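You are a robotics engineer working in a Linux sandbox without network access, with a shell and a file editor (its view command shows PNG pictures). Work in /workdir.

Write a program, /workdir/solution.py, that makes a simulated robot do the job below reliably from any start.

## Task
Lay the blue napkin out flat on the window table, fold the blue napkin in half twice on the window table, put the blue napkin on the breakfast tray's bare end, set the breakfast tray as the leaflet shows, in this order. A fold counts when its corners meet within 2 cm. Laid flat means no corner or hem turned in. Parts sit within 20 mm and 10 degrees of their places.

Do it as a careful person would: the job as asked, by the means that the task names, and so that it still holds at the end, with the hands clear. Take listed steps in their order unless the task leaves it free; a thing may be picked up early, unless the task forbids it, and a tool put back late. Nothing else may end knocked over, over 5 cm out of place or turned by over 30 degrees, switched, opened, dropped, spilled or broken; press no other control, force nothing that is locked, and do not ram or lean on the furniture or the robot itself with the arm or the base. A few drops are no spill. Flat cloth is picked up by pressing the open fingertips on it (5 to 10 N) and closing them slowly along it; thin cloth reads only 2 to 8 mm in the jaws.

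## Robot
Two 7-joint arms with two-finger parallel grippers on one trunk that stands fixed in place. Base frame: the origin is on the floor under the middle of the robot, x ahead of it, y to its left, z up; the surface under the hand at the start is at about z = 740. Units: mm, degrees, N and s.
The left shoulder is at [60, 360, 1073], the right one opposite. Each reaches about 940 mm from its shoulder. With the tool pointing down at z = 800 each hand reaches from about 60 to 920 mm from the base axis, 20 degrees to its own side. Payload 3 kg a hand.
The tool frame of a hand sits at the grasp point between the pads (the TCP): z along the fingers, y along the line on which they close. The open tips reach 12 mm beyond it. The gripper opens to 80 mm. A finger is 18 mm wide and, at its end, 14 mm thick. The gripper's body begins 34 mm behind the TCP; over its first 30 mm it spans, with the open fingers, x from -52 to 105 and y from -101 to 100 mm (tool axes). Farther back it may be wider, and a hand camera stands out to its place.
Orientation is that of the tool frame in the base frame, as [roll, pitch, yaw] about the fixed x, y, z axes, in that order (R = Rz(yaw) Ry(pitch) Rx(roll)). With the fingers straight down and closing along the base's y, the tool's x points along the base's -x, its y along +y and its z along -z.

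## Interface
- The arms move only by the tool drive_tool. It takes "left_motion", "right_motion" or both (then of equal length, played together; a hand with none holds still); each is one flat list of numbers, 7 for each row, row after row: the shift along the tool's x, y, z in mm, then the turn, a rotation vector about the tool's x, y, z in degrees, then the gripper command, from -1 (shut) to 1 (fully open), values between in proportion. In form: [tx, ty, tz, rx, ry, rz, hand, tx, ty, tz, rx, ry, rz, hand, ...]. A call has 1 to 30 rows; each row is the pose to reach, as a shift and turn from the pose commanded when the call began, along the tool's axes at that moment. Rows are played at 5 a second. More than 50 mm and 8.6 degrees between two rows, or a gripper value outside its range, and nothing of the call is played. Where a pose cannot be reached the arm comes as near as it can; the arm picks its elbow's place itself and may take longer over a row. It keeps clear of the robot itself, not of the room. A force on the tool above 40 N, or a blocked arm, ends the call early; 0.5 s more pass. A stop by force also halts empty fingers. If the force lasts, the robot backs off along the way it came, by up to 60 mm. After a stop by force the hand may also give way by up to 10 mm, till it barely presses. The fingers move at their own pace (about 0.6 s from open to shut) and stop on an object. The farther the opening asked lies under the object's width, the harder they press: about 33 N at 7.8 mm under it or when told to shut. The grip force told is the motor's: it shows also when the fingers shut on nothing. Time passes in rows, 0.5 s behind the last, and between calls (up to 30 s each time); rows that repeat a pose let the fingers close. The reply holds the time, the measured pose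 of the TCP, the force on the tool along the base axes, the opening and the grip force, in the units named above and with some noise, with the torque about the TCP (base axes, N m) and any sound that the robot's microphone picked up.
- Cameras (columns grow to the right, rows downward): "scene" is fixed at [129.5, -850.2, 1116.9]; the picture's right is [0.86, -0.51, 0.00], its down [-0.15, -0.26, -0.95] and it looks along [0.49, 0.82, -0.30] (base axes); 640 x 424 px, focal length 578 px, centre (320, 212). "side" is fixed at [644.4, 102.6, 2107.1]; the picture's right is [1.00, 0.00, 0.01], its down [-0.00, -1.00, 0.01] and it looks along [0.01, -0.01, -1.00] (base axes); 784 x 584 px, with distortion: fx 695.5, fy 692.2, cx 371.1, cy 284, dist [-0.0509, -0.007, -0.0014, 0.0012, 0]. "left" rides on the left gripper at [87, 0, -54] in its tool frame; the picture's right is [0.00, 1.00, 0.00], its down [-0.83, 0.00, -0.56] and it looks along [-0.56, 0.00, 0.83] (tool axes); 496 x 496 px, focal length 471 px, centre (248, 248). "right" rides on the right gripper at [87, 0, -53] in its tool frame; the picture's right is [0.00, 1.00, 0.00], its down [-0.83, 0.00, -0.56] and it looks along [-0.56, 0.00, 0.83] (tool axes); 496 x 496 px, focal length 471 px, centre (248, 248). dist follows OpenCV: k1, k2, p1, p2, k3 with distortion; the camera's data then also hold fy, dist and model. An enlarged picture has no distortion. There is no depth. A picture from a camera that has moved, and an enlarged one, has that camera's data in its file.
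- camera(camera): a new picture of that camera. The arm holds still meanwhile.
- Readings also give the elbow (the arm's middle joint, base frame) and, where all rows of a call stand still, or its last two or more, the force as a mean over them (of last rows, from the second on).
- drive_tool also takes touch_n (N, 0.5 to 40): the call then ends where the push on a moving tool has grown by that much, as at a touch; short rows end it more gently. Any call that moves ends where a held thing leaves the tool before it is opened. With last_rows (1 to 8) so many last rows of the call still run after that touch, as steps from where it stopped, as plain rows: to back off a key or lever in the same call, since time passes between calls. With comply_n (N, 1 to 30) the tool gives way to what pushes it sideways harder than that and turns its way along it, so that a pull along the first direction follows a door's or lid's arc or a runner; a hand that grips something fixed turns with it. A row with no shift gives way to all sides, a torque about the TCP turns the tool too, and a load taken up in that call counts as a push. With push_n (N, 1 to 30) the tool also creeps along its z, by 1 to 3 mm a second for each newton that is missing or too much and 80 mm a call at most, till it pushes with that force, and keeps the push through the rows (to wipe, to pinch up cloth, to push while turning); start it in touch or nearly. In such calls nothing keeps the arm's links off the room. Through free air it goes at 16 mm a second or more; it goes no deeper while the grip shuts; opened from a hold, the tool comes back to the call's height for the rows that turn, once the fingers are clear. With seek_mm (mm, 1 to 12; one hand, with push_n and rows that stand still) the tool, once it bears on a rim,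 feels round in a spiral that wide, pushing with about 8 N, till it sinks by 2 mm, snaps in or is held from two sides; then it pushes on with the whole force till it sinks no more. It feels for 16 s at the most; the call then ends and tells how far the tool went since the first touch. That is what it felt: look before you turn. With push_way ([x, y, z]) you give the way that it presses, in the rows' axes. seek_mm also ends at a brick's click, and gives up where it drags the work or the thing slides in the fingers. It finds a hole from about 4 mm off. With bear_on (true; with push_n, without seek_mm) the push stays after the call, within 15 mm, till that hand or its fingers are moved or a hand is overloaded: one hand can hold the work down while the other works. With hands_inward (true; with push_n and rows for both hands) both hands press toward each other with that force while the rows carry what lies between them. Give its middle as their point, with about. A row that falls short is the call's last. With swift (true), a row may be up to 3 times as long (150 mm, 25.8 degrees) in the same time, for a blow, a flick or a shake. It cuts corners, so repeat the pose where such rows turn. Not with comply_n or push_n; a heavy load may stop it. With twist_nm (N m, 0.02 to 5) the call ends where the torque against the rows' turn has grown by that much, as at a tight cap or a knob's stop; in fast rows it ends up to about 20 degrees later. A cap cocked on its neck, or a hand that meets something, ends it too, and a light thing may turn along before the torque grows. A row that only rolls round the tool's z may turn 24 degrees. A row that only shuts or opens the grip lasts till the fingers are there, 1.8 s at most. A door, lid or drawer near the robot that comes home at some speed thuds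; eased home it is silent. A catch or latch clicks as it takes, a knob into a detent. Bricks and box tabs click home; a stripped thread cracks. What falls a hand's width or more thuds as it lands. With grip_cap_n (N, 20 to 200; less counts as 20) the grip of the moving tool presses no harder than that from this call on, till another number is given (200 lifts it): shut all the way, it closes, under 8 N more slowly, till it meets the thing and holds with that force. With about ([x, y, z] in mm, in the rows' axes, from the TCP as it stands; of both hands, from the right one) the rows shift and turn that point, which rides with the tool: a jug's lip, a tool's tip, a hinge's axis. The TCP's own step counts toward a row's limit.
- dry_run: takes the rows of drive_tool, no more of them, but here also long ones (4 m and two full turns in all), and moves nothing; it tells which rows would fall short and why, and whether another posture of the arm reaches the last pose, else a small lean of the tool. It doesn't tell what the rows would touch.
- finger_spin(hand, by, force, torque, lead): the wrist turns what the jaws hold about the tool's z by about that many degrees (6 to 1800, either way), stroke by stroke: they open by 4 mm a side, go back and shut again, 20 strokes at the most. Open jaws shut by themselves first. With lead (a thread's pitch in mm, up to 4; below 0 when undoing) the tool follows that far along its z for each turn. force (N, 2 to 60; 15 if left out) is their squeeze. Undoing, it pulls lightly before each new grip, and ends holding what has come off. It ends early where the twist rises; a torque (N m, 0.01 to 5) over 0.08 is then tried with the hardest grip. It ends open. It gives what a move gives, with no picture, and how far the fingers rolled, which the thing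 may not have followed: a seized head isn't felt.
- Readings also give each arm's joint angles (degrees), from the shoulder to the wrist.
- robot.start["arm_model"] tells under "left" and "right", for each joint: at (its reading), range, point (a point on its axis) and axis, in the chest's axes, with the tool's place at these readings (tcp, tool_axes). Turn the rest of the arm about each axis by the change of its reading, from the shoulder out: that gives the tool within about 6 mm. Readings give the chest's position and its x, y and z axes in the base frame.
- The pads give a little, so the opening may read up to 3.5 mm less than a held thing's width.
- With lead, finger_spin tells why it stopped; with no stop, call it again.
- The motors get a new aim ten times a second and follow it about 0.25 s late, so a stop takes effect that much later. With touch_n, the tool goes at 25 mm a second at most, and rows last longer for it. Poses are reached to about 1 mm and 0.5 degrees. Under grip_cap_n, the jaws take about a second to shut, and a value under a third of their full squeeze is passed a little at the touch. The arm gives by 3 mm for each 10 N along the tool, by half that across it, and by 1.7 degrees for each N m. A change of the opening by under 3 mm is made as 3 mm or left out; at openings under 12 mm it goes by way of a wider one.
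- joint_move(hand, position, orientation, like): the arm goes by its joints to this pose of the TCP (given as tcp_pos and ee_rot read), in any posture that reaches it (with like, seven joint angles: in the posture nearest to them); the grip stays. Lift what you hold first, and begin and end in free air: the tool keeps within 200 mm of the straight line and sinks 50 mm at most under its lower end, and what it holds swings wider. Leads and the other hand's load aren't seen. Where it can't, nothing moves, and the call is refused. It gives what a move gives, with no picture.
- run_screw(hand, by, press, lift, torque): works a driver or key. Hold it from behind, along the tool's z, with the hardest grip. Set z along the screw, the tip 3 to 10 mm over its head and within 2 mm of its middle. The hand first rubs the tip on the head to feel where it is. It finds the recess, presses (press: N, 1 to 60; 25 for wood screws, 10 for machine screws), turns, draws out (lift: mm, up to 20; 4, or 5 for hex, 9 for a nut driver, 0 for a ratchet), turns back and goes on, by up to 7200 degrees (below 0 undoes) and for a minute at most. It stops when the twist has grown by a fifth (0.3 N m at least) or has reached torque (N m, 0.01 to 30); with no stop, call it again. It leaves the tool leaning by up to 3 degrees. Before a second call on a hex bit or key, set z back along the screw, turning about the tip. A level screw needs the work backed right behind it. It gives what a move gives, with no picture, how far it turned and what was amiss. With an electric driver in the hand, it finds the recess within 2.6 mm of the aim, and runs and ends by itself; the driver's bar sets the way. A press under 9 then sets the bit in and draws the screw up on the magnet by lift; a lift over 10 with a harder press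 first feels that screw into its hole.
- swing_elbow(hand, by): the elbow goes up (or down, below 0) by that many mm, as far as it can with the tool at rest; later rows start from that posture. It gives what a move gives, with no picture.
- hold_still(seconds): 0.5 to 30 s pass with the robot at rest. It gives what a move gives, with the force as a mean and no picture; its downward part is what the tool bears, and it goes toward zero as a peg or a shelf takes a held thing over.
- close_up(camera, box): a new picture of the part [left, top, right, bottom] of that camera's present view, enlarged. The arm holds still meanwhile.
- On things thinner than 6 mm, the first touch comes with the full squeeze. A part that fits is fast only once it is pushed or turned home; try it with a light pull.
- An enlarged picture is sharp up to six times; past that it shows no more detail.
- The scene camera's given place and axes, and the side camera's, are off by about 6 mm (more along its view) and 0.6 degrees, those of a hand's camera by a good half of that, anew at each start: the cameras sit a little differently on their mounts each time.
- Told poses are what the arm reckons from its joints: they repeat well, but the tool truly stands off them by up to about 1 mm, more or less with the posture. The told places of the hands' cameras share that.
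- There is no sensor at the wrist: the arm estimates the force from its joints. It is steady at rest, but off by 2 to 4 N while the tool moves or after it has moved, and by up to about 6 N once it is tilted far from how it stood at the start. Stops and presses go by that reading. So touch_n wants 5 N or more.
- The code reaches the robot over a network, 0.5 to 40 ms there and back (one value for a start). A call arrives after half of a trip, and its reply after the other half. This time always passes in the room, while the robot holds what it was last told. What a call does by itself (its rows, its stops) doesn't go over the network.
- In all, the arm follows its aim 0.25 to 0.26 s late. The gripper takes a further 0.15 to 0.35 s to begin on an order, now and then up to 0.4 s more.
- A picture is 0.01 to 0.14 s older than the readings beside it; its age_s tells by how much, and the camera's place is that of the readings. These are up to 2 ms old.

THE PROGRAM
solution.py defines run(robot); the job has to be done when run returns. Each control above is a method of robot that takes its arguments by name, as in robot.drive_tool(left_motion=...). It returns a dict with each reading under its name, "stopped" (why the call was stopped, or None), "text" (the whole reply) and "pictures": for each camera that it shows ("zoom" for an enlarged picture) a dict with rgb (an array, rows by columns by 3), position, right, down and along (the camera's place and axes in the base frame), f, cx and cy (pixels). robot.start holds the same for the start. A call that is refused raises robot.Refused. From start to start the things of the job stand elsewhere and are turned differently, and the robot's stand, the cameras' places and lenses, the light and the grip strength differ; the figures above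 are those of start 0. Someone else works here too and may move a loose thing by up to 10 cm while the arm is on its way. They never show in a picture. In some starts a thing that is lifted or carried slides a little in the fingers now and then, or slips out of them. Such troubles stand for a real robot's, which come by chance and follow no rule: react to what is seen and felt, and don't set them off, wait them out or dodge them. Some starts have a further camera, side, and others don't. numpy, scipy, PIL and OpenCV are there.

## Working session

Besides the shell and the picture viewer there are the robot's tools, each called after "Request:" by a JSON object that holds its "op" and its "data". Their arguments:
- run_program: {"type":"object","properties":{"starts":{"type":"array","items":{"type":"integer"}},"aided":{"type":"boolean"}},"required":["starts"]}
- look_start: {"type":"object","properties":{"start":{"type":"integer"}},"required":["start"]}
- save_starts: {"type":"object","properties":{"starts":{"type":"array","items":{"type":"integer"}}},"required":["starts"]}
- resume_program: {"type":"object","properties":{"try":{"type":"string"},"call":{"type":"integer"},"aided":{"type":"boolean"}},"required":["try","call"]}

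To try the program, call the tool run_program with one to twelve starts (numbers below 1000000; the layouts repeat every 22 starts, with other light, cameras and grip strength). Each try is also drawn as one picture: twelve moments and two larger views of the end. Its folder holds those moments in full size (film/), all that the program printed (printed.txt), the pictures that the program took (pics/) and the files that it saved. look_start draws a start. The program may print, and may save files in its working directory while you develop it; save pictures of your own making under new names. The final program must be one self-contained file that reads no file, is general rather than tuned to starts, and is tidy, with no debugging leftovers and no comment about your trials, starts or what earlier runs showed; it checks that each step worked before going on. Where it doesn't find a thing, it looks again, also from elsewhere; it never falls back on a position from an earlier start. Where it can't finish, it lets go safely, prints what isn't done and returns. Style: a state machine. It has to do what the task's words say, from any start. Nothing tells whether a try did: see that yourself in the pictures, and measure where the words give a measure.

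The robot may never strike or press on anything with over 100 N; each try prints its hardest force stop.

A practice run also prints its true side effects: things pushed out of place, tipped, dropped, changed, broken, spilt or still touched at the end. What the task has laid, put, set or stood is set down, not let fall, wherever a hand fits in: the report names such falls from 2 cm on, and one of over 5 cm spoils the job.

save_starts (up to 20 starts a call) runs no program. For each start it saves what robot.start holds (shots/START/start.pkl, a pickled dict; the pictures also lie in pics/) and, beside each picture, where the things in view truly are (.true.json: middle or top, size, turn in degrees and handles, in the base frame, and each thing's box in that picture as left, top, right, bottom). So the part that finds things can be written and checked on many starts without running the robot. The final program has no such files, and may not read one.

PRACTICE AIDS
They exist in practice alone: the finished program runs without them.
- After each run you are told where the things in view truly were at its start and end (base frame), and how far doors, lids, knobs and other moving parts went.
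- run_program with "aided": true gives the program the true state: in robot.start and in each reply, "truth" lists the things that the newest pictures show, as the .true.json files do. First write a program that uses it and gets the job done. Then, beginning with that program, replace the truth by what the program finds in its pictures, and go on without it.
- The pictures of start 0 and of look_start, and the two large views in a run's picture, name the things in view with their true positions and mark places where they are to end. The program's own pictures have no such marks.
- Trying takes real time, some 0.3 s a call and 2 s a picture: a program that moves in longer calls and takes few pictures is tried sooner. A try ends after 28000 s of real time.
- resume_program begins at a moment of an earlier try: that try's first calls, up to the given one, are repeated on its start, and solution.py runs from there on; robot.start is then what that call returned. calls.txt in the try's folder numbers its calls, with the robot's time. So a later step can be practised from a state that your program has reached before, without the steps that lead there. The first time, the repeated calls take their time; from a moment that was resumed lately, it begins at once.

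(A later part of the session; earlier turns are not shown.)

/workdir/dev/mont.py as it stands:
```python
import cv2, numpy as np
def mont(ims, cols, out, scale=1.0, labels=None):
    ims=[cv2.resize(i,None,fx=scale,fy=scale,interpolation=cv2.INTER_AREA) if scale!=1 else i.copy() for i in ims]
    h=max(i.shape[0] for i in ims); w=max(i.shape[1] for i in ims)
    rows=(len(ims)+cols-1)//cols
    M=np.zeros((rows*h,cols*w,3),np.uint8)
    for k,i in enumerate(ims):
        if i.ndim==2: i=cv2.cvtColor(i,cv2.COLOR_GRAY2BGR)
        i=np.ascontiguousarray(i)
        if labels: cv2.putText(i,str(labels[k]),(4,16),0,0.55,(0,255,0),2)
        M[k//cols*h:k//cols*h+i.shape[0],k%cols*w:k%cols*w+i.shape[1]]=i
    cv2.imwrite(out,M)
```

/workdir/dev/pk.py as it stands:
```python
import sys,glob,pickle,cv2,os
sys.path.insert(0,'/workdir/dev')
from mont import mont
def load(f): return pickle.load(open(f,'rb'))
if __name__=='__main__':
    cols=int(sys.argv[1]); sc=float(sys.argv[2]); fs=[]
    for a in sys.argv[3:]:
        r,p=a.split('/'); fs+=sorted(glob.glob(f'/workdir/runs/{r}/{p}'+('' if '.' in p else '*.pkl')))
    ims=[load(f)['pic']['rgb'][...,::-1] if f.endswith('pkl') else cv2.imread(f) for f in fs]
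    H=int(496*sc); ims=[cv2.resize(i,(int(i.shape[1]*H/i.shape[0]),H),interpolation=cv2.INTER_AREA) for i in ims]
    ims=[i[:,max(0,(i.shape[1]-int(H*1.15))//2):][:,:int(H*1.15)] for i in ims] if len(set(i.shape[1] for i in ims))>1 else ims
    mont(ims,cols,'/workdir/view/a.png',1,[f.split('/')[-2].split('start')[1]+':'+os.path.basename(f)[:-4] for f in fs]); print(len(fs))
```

View /workdir/view/a.png

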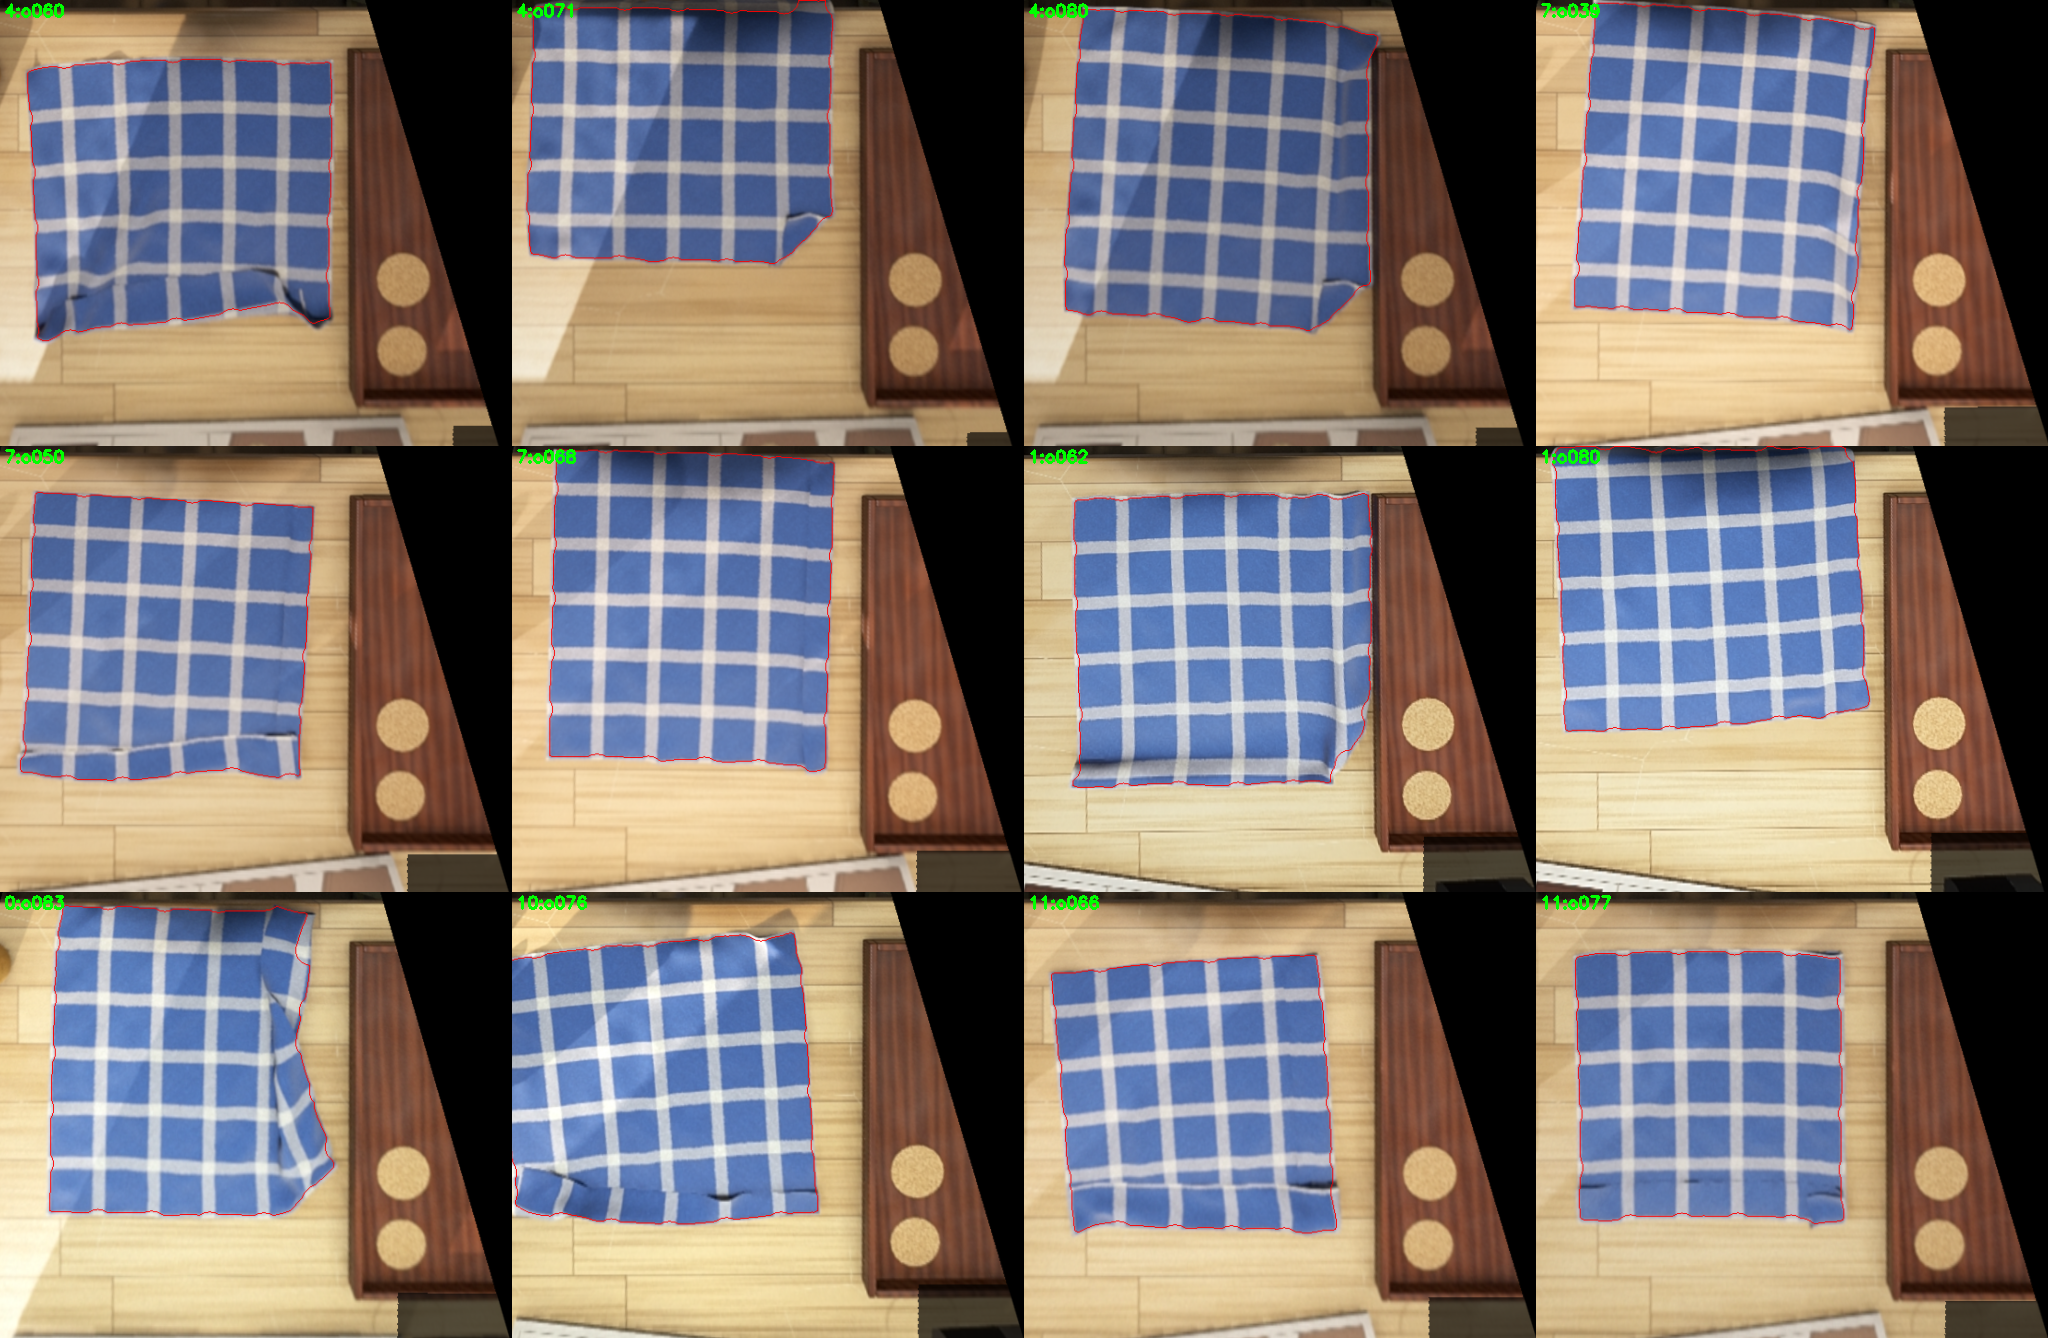

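```bash
cd /workdir; python dev/pk.py 7 0.6 "018_start2/o*.png" "018_start5/o*.png" "018_start6/o*.png" "018_start9/o*.png"; for s in 2 5 6; do echo == $s; grep -E "pinched|drawn" runs/018_start$s/log.txt | sed -E 's/R\[[^]]*\] w[0-9.]+ fz-?[0-9]+//' | cut -c1-200; done
```

```text
36
== 2
#18 24s pinched 48 L[726 -107 775|-211] w3.5 fz-1  | 728 -27 741, 823 13 744, 692 -89 759, 628 -100 743 open 0.19
#22 36s drawn span 332 tip 637 -35 L[844 188 874|-40] w3.5 fz2  | 626 -43 746, 663 41 761, 877 160 878, 742 58 758 open 0.28
#34 55s pinched 48 L[709 65 774|41] w3.1 fz0  | 627 -47 742, 680 68 789, 904 28 741, 757 41 759 open 0.25
#38 67s drawn span 343 tip 594 -3 L[846 187 874|-40] w2.8 fz1  | 694 130 759, 849 219 876, 797 -41 741, 594 -3 741 open 0.41
#50 90s pinched 48 L[857 39 778|-187] w2.8 fz0  | 700 115 754, 858 9 776, 786 -54 741, 594 0 741 open 0.37
#54 101s drawn span 340 tip 638 -45 L[846 188 875|-40] w2.8 fz-1  | 787 72 754, 866 209 867, 703 73 741, 640 -50 741 open 0.26
#66 121s pinched 48 L[851 62 777|17] w3.5 fz1  | 799 45 752, 908 -51 755, 720 86 741, 630 -20 741 open 0.28
#70 134s drawn span 198 tip 717 119 L[846 188 873|-40] w3.5 fz2  | 776 141 780, 789 97 786, 883 130 742, 719 118 741 open 0.13
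== 5
#17 18s pinched 48 L[759 144 776|-30] w0.0 fz-1  | 739 141 741, 782 172 741, 680 41 741, 626 59 743 open 0.2
#22 25s pinched 64 L[750 125 776|-29] w4.6 fz-2  | 737 140 741, 757 137 761, 682 33 741, 622 53 743 open 0.2
#26 36s drawn span 179 tip 871 229 L[848 344 876|-40] w4.0 fz-1  | 844 342 748, 861 344 858, 861 234 741, 787 243 745 open 0.14
#38 56s pinched 48 L[856 208 780|0] w4.0 fz-2  | 837 262 746, 868 207 772, 867 206 740, 792 245 741 open 0.12
#54 90s pinched 48 L[840 195 777|-133] w1.7 fz-2  | 829 288 741, 837 192 767, 816 271 741, 797 282 741 open 0.13
#58 101s drawn span 202 tip 792 208 L[847 346 877|-40] w1.7 fz-1  | 762 228 741, 856 337 876, 838 326 781, 758 237 741 open 0.17
#70 123s pinched 48 L[876 204 776|-192] w4.0 fz-2  | 789 260 741, 880 160 741, 890 254 764, 792 279 741 open 0.13
#74 135s drawn span 230 tip 706 221 L[846 344 875|-40] w3.6 fz0  | 736 188 743, 859 343 814, 920 308 867, 876 213 741 open 0.22
== 6
#17 20s pinched 48 L[712 84 776|-18] w0.0 fz1  | 678 69 741, 726 142 744, 646 2 753, 591 -49 749 open 0.2
#22 25s pinched 64 L[706 65 775|-18] w2.5 fz0  | 676 65 741, 731 117 767, 644 -10 755, 584 -49 746 open 0.2
#26 37s drawn span 314 tip 638 104 L[848 293 876|-40] w2.5 fz-1  | 693 153 743, 868 325 827, 781 190 741, 626 96 763 open 0.35
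#38 57s pinched 48 L[805 152 775|-142] w3.7 fz1  | 692 154 744, 816 200 789, 775 196 741, 626 95 761 open 0.23
#42 68s drawn span 272 tip 658 151 L[847 292 875|-40] w3.7 fz-0  | 652 146 741, 804 289 827, 844 241 802, 761 196 755 open 0.26
#54 87s pinched 48 L[858 181 777|3] w3.7 fz1  | 656 166 741, 821 146 775, 862 181 765, 767 180 751 open 0.2
#58 99s drawn span 185 tip 784 181 L[848 291 874|-40] w3.7 fz0  | 780 167 747, 770 234 754, 852 284 864, 806 310 770 open 0.12
#70 122s pinched 48 L[872 140 777|-196] w3.9 fz0  | 771 173 741, 776 233 760, 863 143 761, 853 244 780 open 0.17
#74 134s drawn span 275 tip 666 133 L[847 291 874|-40] w3.7 fz-1  | 654 126 747, 900 230 758, 860 278 870, 813 159 742 open 0.17
```

View /workdir/view/a.png

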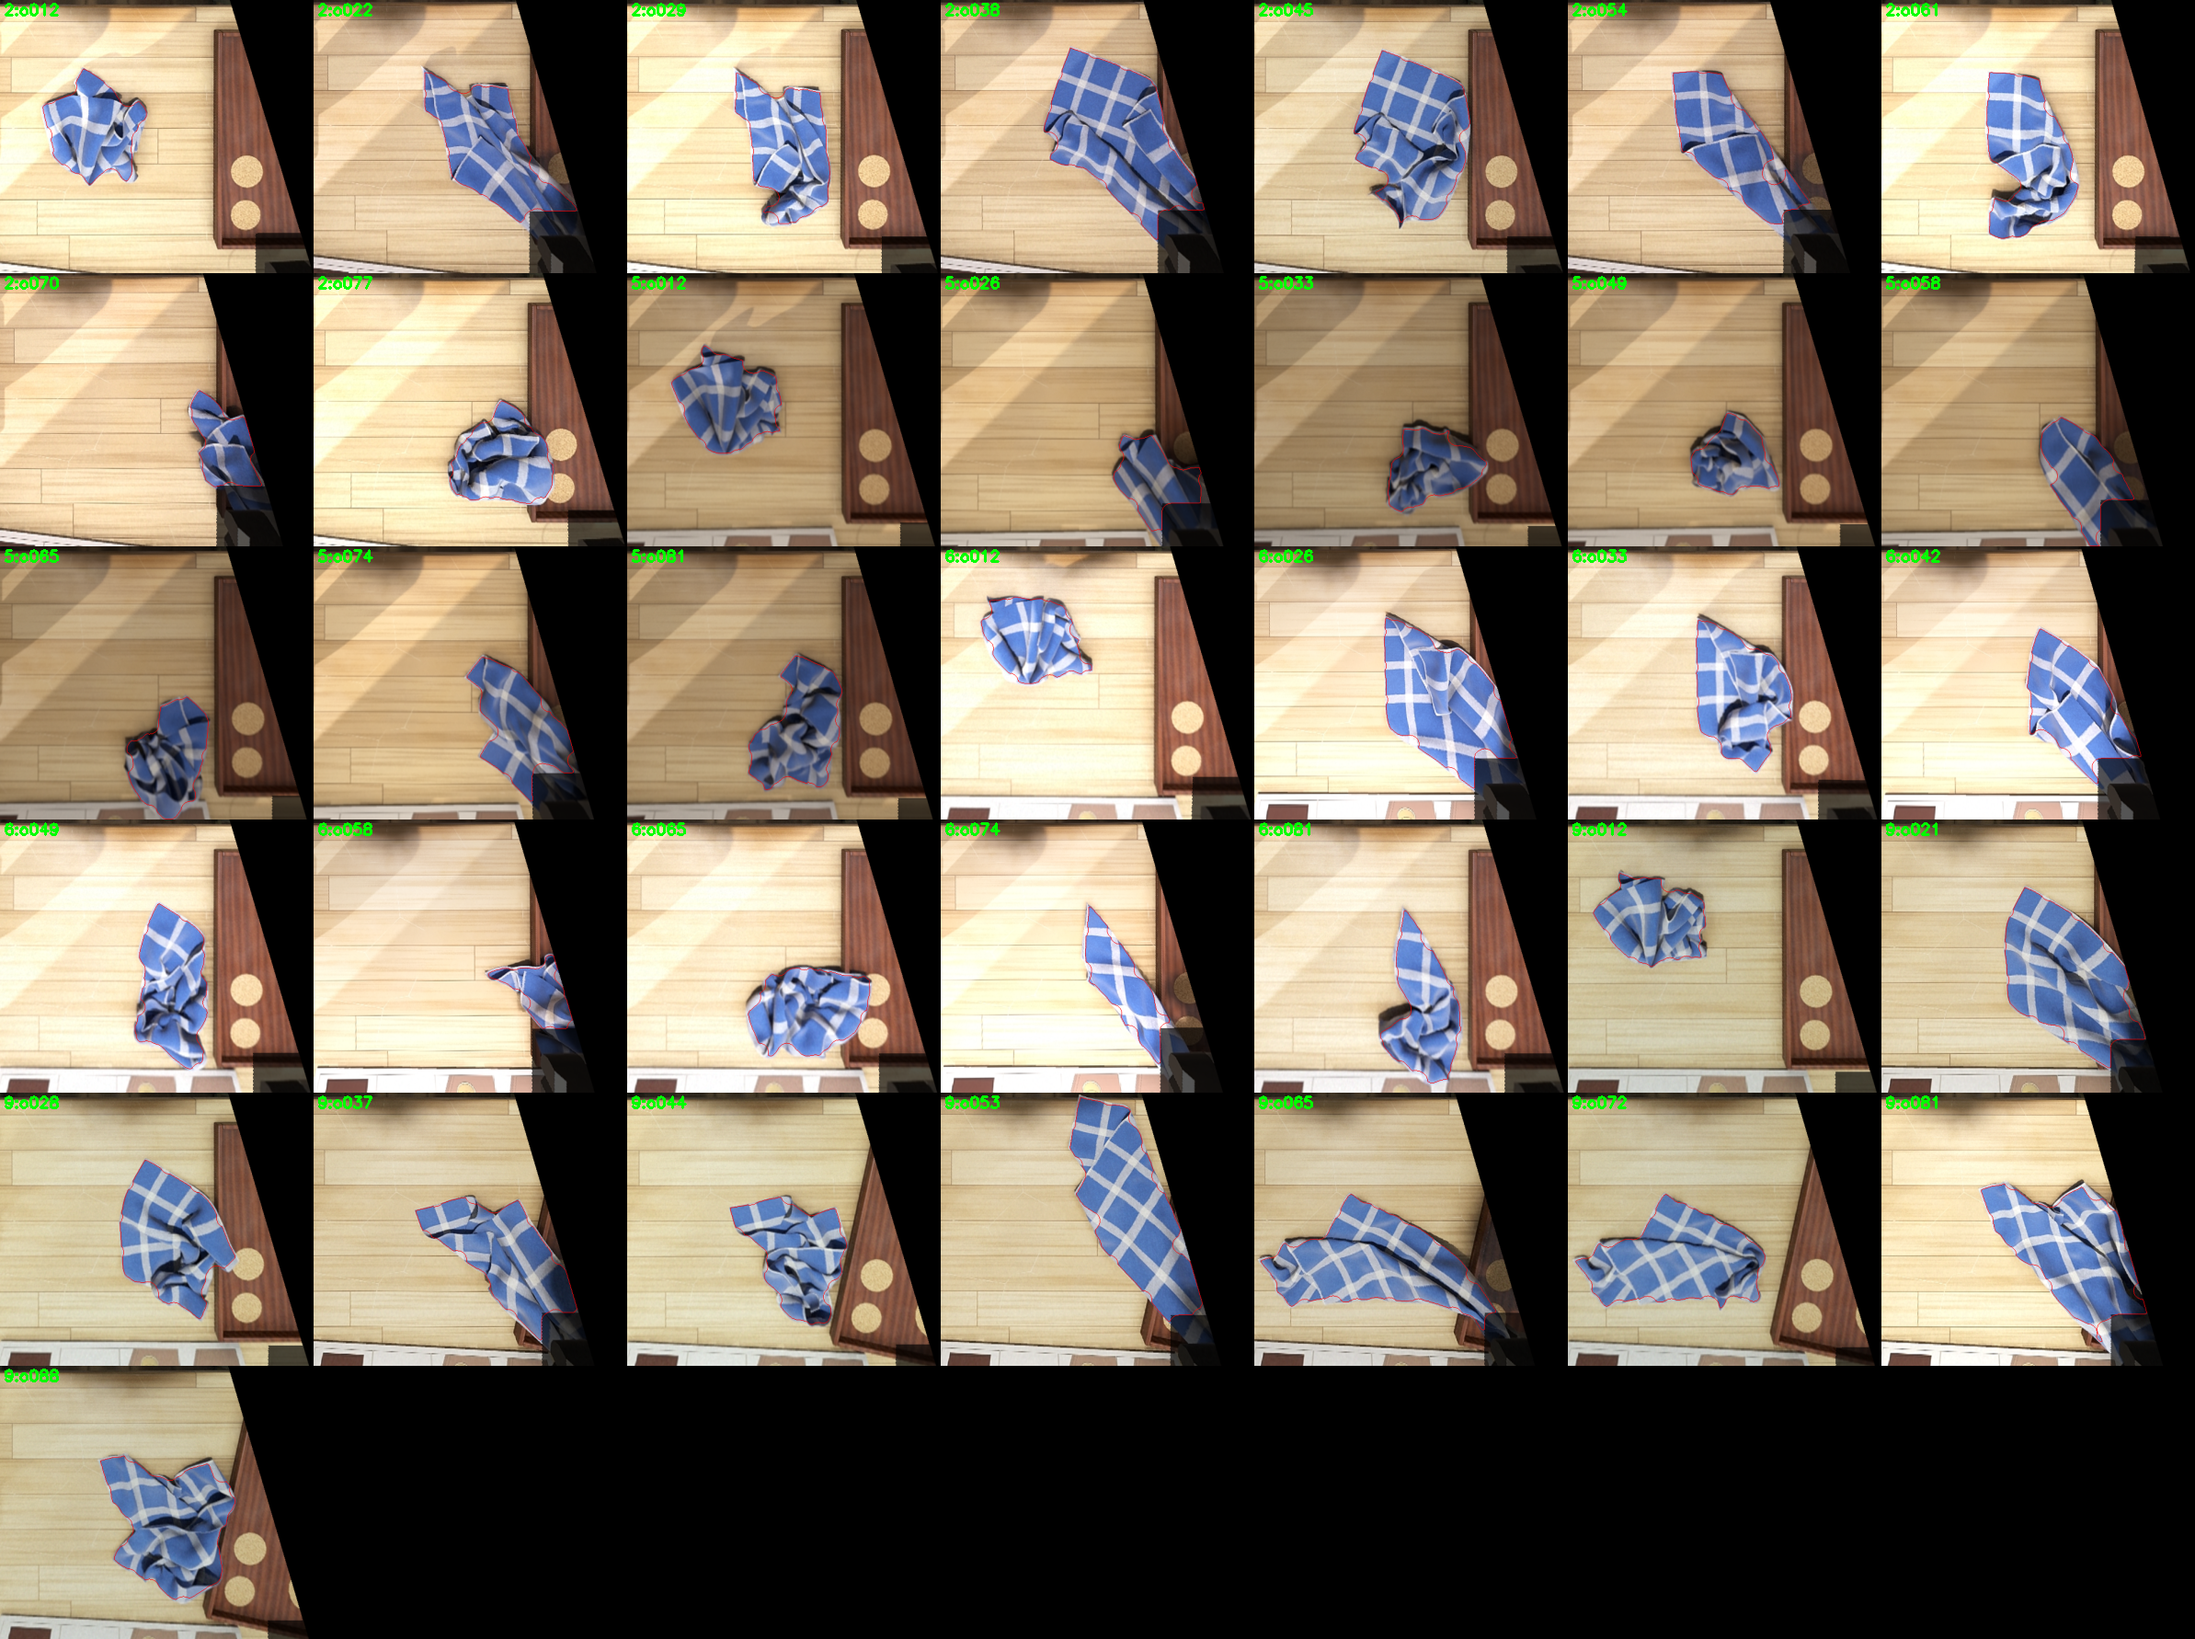

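```bash
cd /workdir; python dev/pk.py 7 0.62 "018_start3/o0[1-5]*.png" "018_start8/o0[2-6]*.png" "018_start0/o0[5-7]*.png" "018_start1/o0[2-5]*.png" "018_start10/o0[3-6]*.png" "018_start11/o0[2-4]*.png" "018_start4/o0[34]*.png" "018_start7/o0[23]*.png"; for s in 3 8 9; do echo == $s; grep -E "pinched|drawn|side |neigh|opened|laid" runs/018_start$s/log.txt | cut -c1-200 | head -12; done
```

```text
28
== 3
#17 21s pinched 48 L[812 96 774|15] w2.7 fz0 R[470 -267 1119|0] w80.0 fz2 | 748 77 741, 792 113 743, 721 -4 753, 668 -21 744 open 0.2
#21 33s drawn span 370 tip 546 124 L[848 291 875|-40] w2.6 fz1 R[538 30 1102|-0] w80.0 fz0 | 798 142 741, 850 314 864, 649 134 743, 541 123 741 open 0.33
#26 44s pinched 48 L[848 291 875|-40] w2.6 fz0 R[595 175 775|144] w1.9 fz1 | 785 144 741, 851 314 863, 647 121 743, 539 119 741 open 0.31
#26 44s side 127 628 220 aside -44
#28 52s opened L[822 205 850|25] w2.6 fz0 R[822 -82 850|209] w1.9 fz1 | 722 59 741, 794 212 828, 633 70 743, 855 -97 767 open 0.32
#34 63s neighbours [('643 92', 253)]
#39 73s pinched 48 L[827 226 850|25] w2.5 fz0 R[699 86 776|84] w0.0 fz-0 | 734 84 741, 800 229 832, 668 94 743, 881 -67 741 open 0.31
#44 80s pinched 64 L[827 226 850|25] w2.5 fz2 R[720 83 774|83] w2.3 fz0 | 736 83 755, 800 229 832, 719 86 766, 881 -67 741 open 0.28
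#46 88s laid away L[838 179 776|62] w2.6 fz1 R[837 -55 776|120] w2.2 fz3 | 770 24 741, 816 172 779, 836 -52 768, 603 -42 741 open 0.35
#55 108s pinched 48 L[865 123 777|4] w4.0 fz2 R[470 -269 1120|0] w80.0 fz2 | 772 25 741, 886 123 772, 884 -45 775, 603 -41 741 open 0.42
#59 120s drawn span 306 tip 614 143 L[846 290 874|-40] w3.8 fz0 R[538 33 1100|0] w80.0 fz2 | 785 187 745, 861 273 869, 635 225 744, 610 137 744 open 0.29
#71 138s pinched 48 L[819 214 776|-69] w2.5 fz-1 R[470 -268 1120|-0] w80.0 fz2 | 786 181 743, 861 109 741, 627 218 747, 604 136 743 open 0.26
== 8
#17 19s pinched 48 L[761 100 775|-13] w2.4 fz-2 R[470 -268 1120|0] w79.9 fz-1 | 721 94 741, 753 128 747, 680 -27 741, 640 -23 743 open 0.2
#21 30s drawn span 386 tip 508 160 L[845 292 876|-40] w2.4 fz-1 R[535 32 1100|-0] w79.9 fz0 | 785 64 742, 854 303 837, 735 127 741, 508 162 738 open 0.41
#26 38s pinched 48 L[845 292 876|-40] w2.4 fz-0 R[726 102 776|72] w2.4 fz0 | 735 72 757, 854 302 836, 722 139 754, 508 165 738 open 0.39
#26 38s side 282 780 84 aside 170
#28 46s laid away L[834 183 775|-8] w2.4 fz0 R[835 -59 774|104] w2.4 fz-0 | 862 -73 775, 825 203 741, 815 -36 750, 624 -143 741 open 0.43
#39 67s pinched 48 L[658 -92 776|-214] w2.0 fz-1 R[470 -268 1120|0] w79.9 fz-1 | 873 -79 745, 831 234 741, 820 -32 745, 651 -95 750 open 0.42
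#43 79s drawn span 377 tip 528 137 L[844 294 875|-40] w2.0 fz-1 R[535 32 1099|-0] w79.9 fz-3 | 680 160 742, 526 130 747, 649 217 748, 860 277 861 open 0.3
#48 87s pinched 48 L[844 293 875|-40] w2.0 fz0 R[613 120 775|72] w3.4 fz-1 | 652 172 760, 515 137 752, 647 222 746, 860 277 861 open 0.28
#48 87s side 143 667 102 aside 93
#50 95s opened L[820 209 849|13] w2.0 fz0 R[820 -86 850|125] w3.4 fz-1 | 811 -29 819, 818 -129 741, 736 -20 748, 839 213 832 open 0.26
#55 103s neighbours []
#55 103s SETBACK no place on the napkin's rim can be pinched L[826 231 850|13] w2.0 fz0 R[536 33 1100|0] w79.9 fz-1
== 9
#17 20s pinched 48 L[715 164 778|-40] w2.6 fz-1 R[470 -166 1120|0] w80.0 fz-1 | 676 173 741, 740 215 748, 643 68 741, 589 59 748 open 0.2
#21 32s drawn span 305 tip 630 225 L[846 394 875|-40] w2.6 fz2 R[536 134 1099|0] w80.0 fz-1 | 743 324 741, 879 425 821, 758 276 741, 625 228 742 open 0.32
#33 51s pinched 48 L[794 350 783|-14] w9.3 fz-2 R[470 -166 1120|-0] w80.0 fz-0 | 748 336 741, 813 329 810, 757 274 741, 625 232 742 open 0.29
#37 63s drawn span 304 tip 718 153 L[845 393 875|-40] w2.0 fz1 R[536 134 1100|-0] w80.0 fz-1 | 854 406 789, 831 315 741, 717 152 741, 696 338 741 open 0.26
#49 85s pinched 48 L[714 211 774|-144] w2.6 fz0 R[470 -166 1120|0] w80.0 fz-2 | 837 294 792, 833 313 741, 696 194 772, 710 343 741 open 0.21
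#53 96s drawn span 396 tip 518 219 L[847 393 875|-40] w2.6 fz1 R[537 134 1100|-0] w80.0 fz-1 | 511 218 740, 758 246 741, 866 383 881, 690 257 741 open 0.38
#58 105s pinched 48 L[847 393 874|-40] w2.6 fz0 R[559 225 774|83] w2.0 fz-2 | 508 214 737, 745 241 741, 866 383 881, 678 254 741 open 0.34
#58 105s side 97 615 218 aside 46
#60 113s opened L[821 334 850|20] w2.6 fz0 R[821 -6 850|143] w2.0 fz-0 | 845 -36 790, 683 121 741, 840 346 854, 787 100 741 open 0.31
#65 123s neighbours [('689 142', 274)]
#65 123s SETBACK no place on the napkin's rim can be pinched L[826 354 848|20] w2.6 fz0 R[536 135 1100|-0] w80.0 fz-1
#77 144s pinched 48 L[831 273 778|-53] w2.9 fz-1 R[470 -166 1120|0] w80.0 fz0 | 805 -25 747, 685 143 741, 860 230 781, 790 132 741 open 0.35
```

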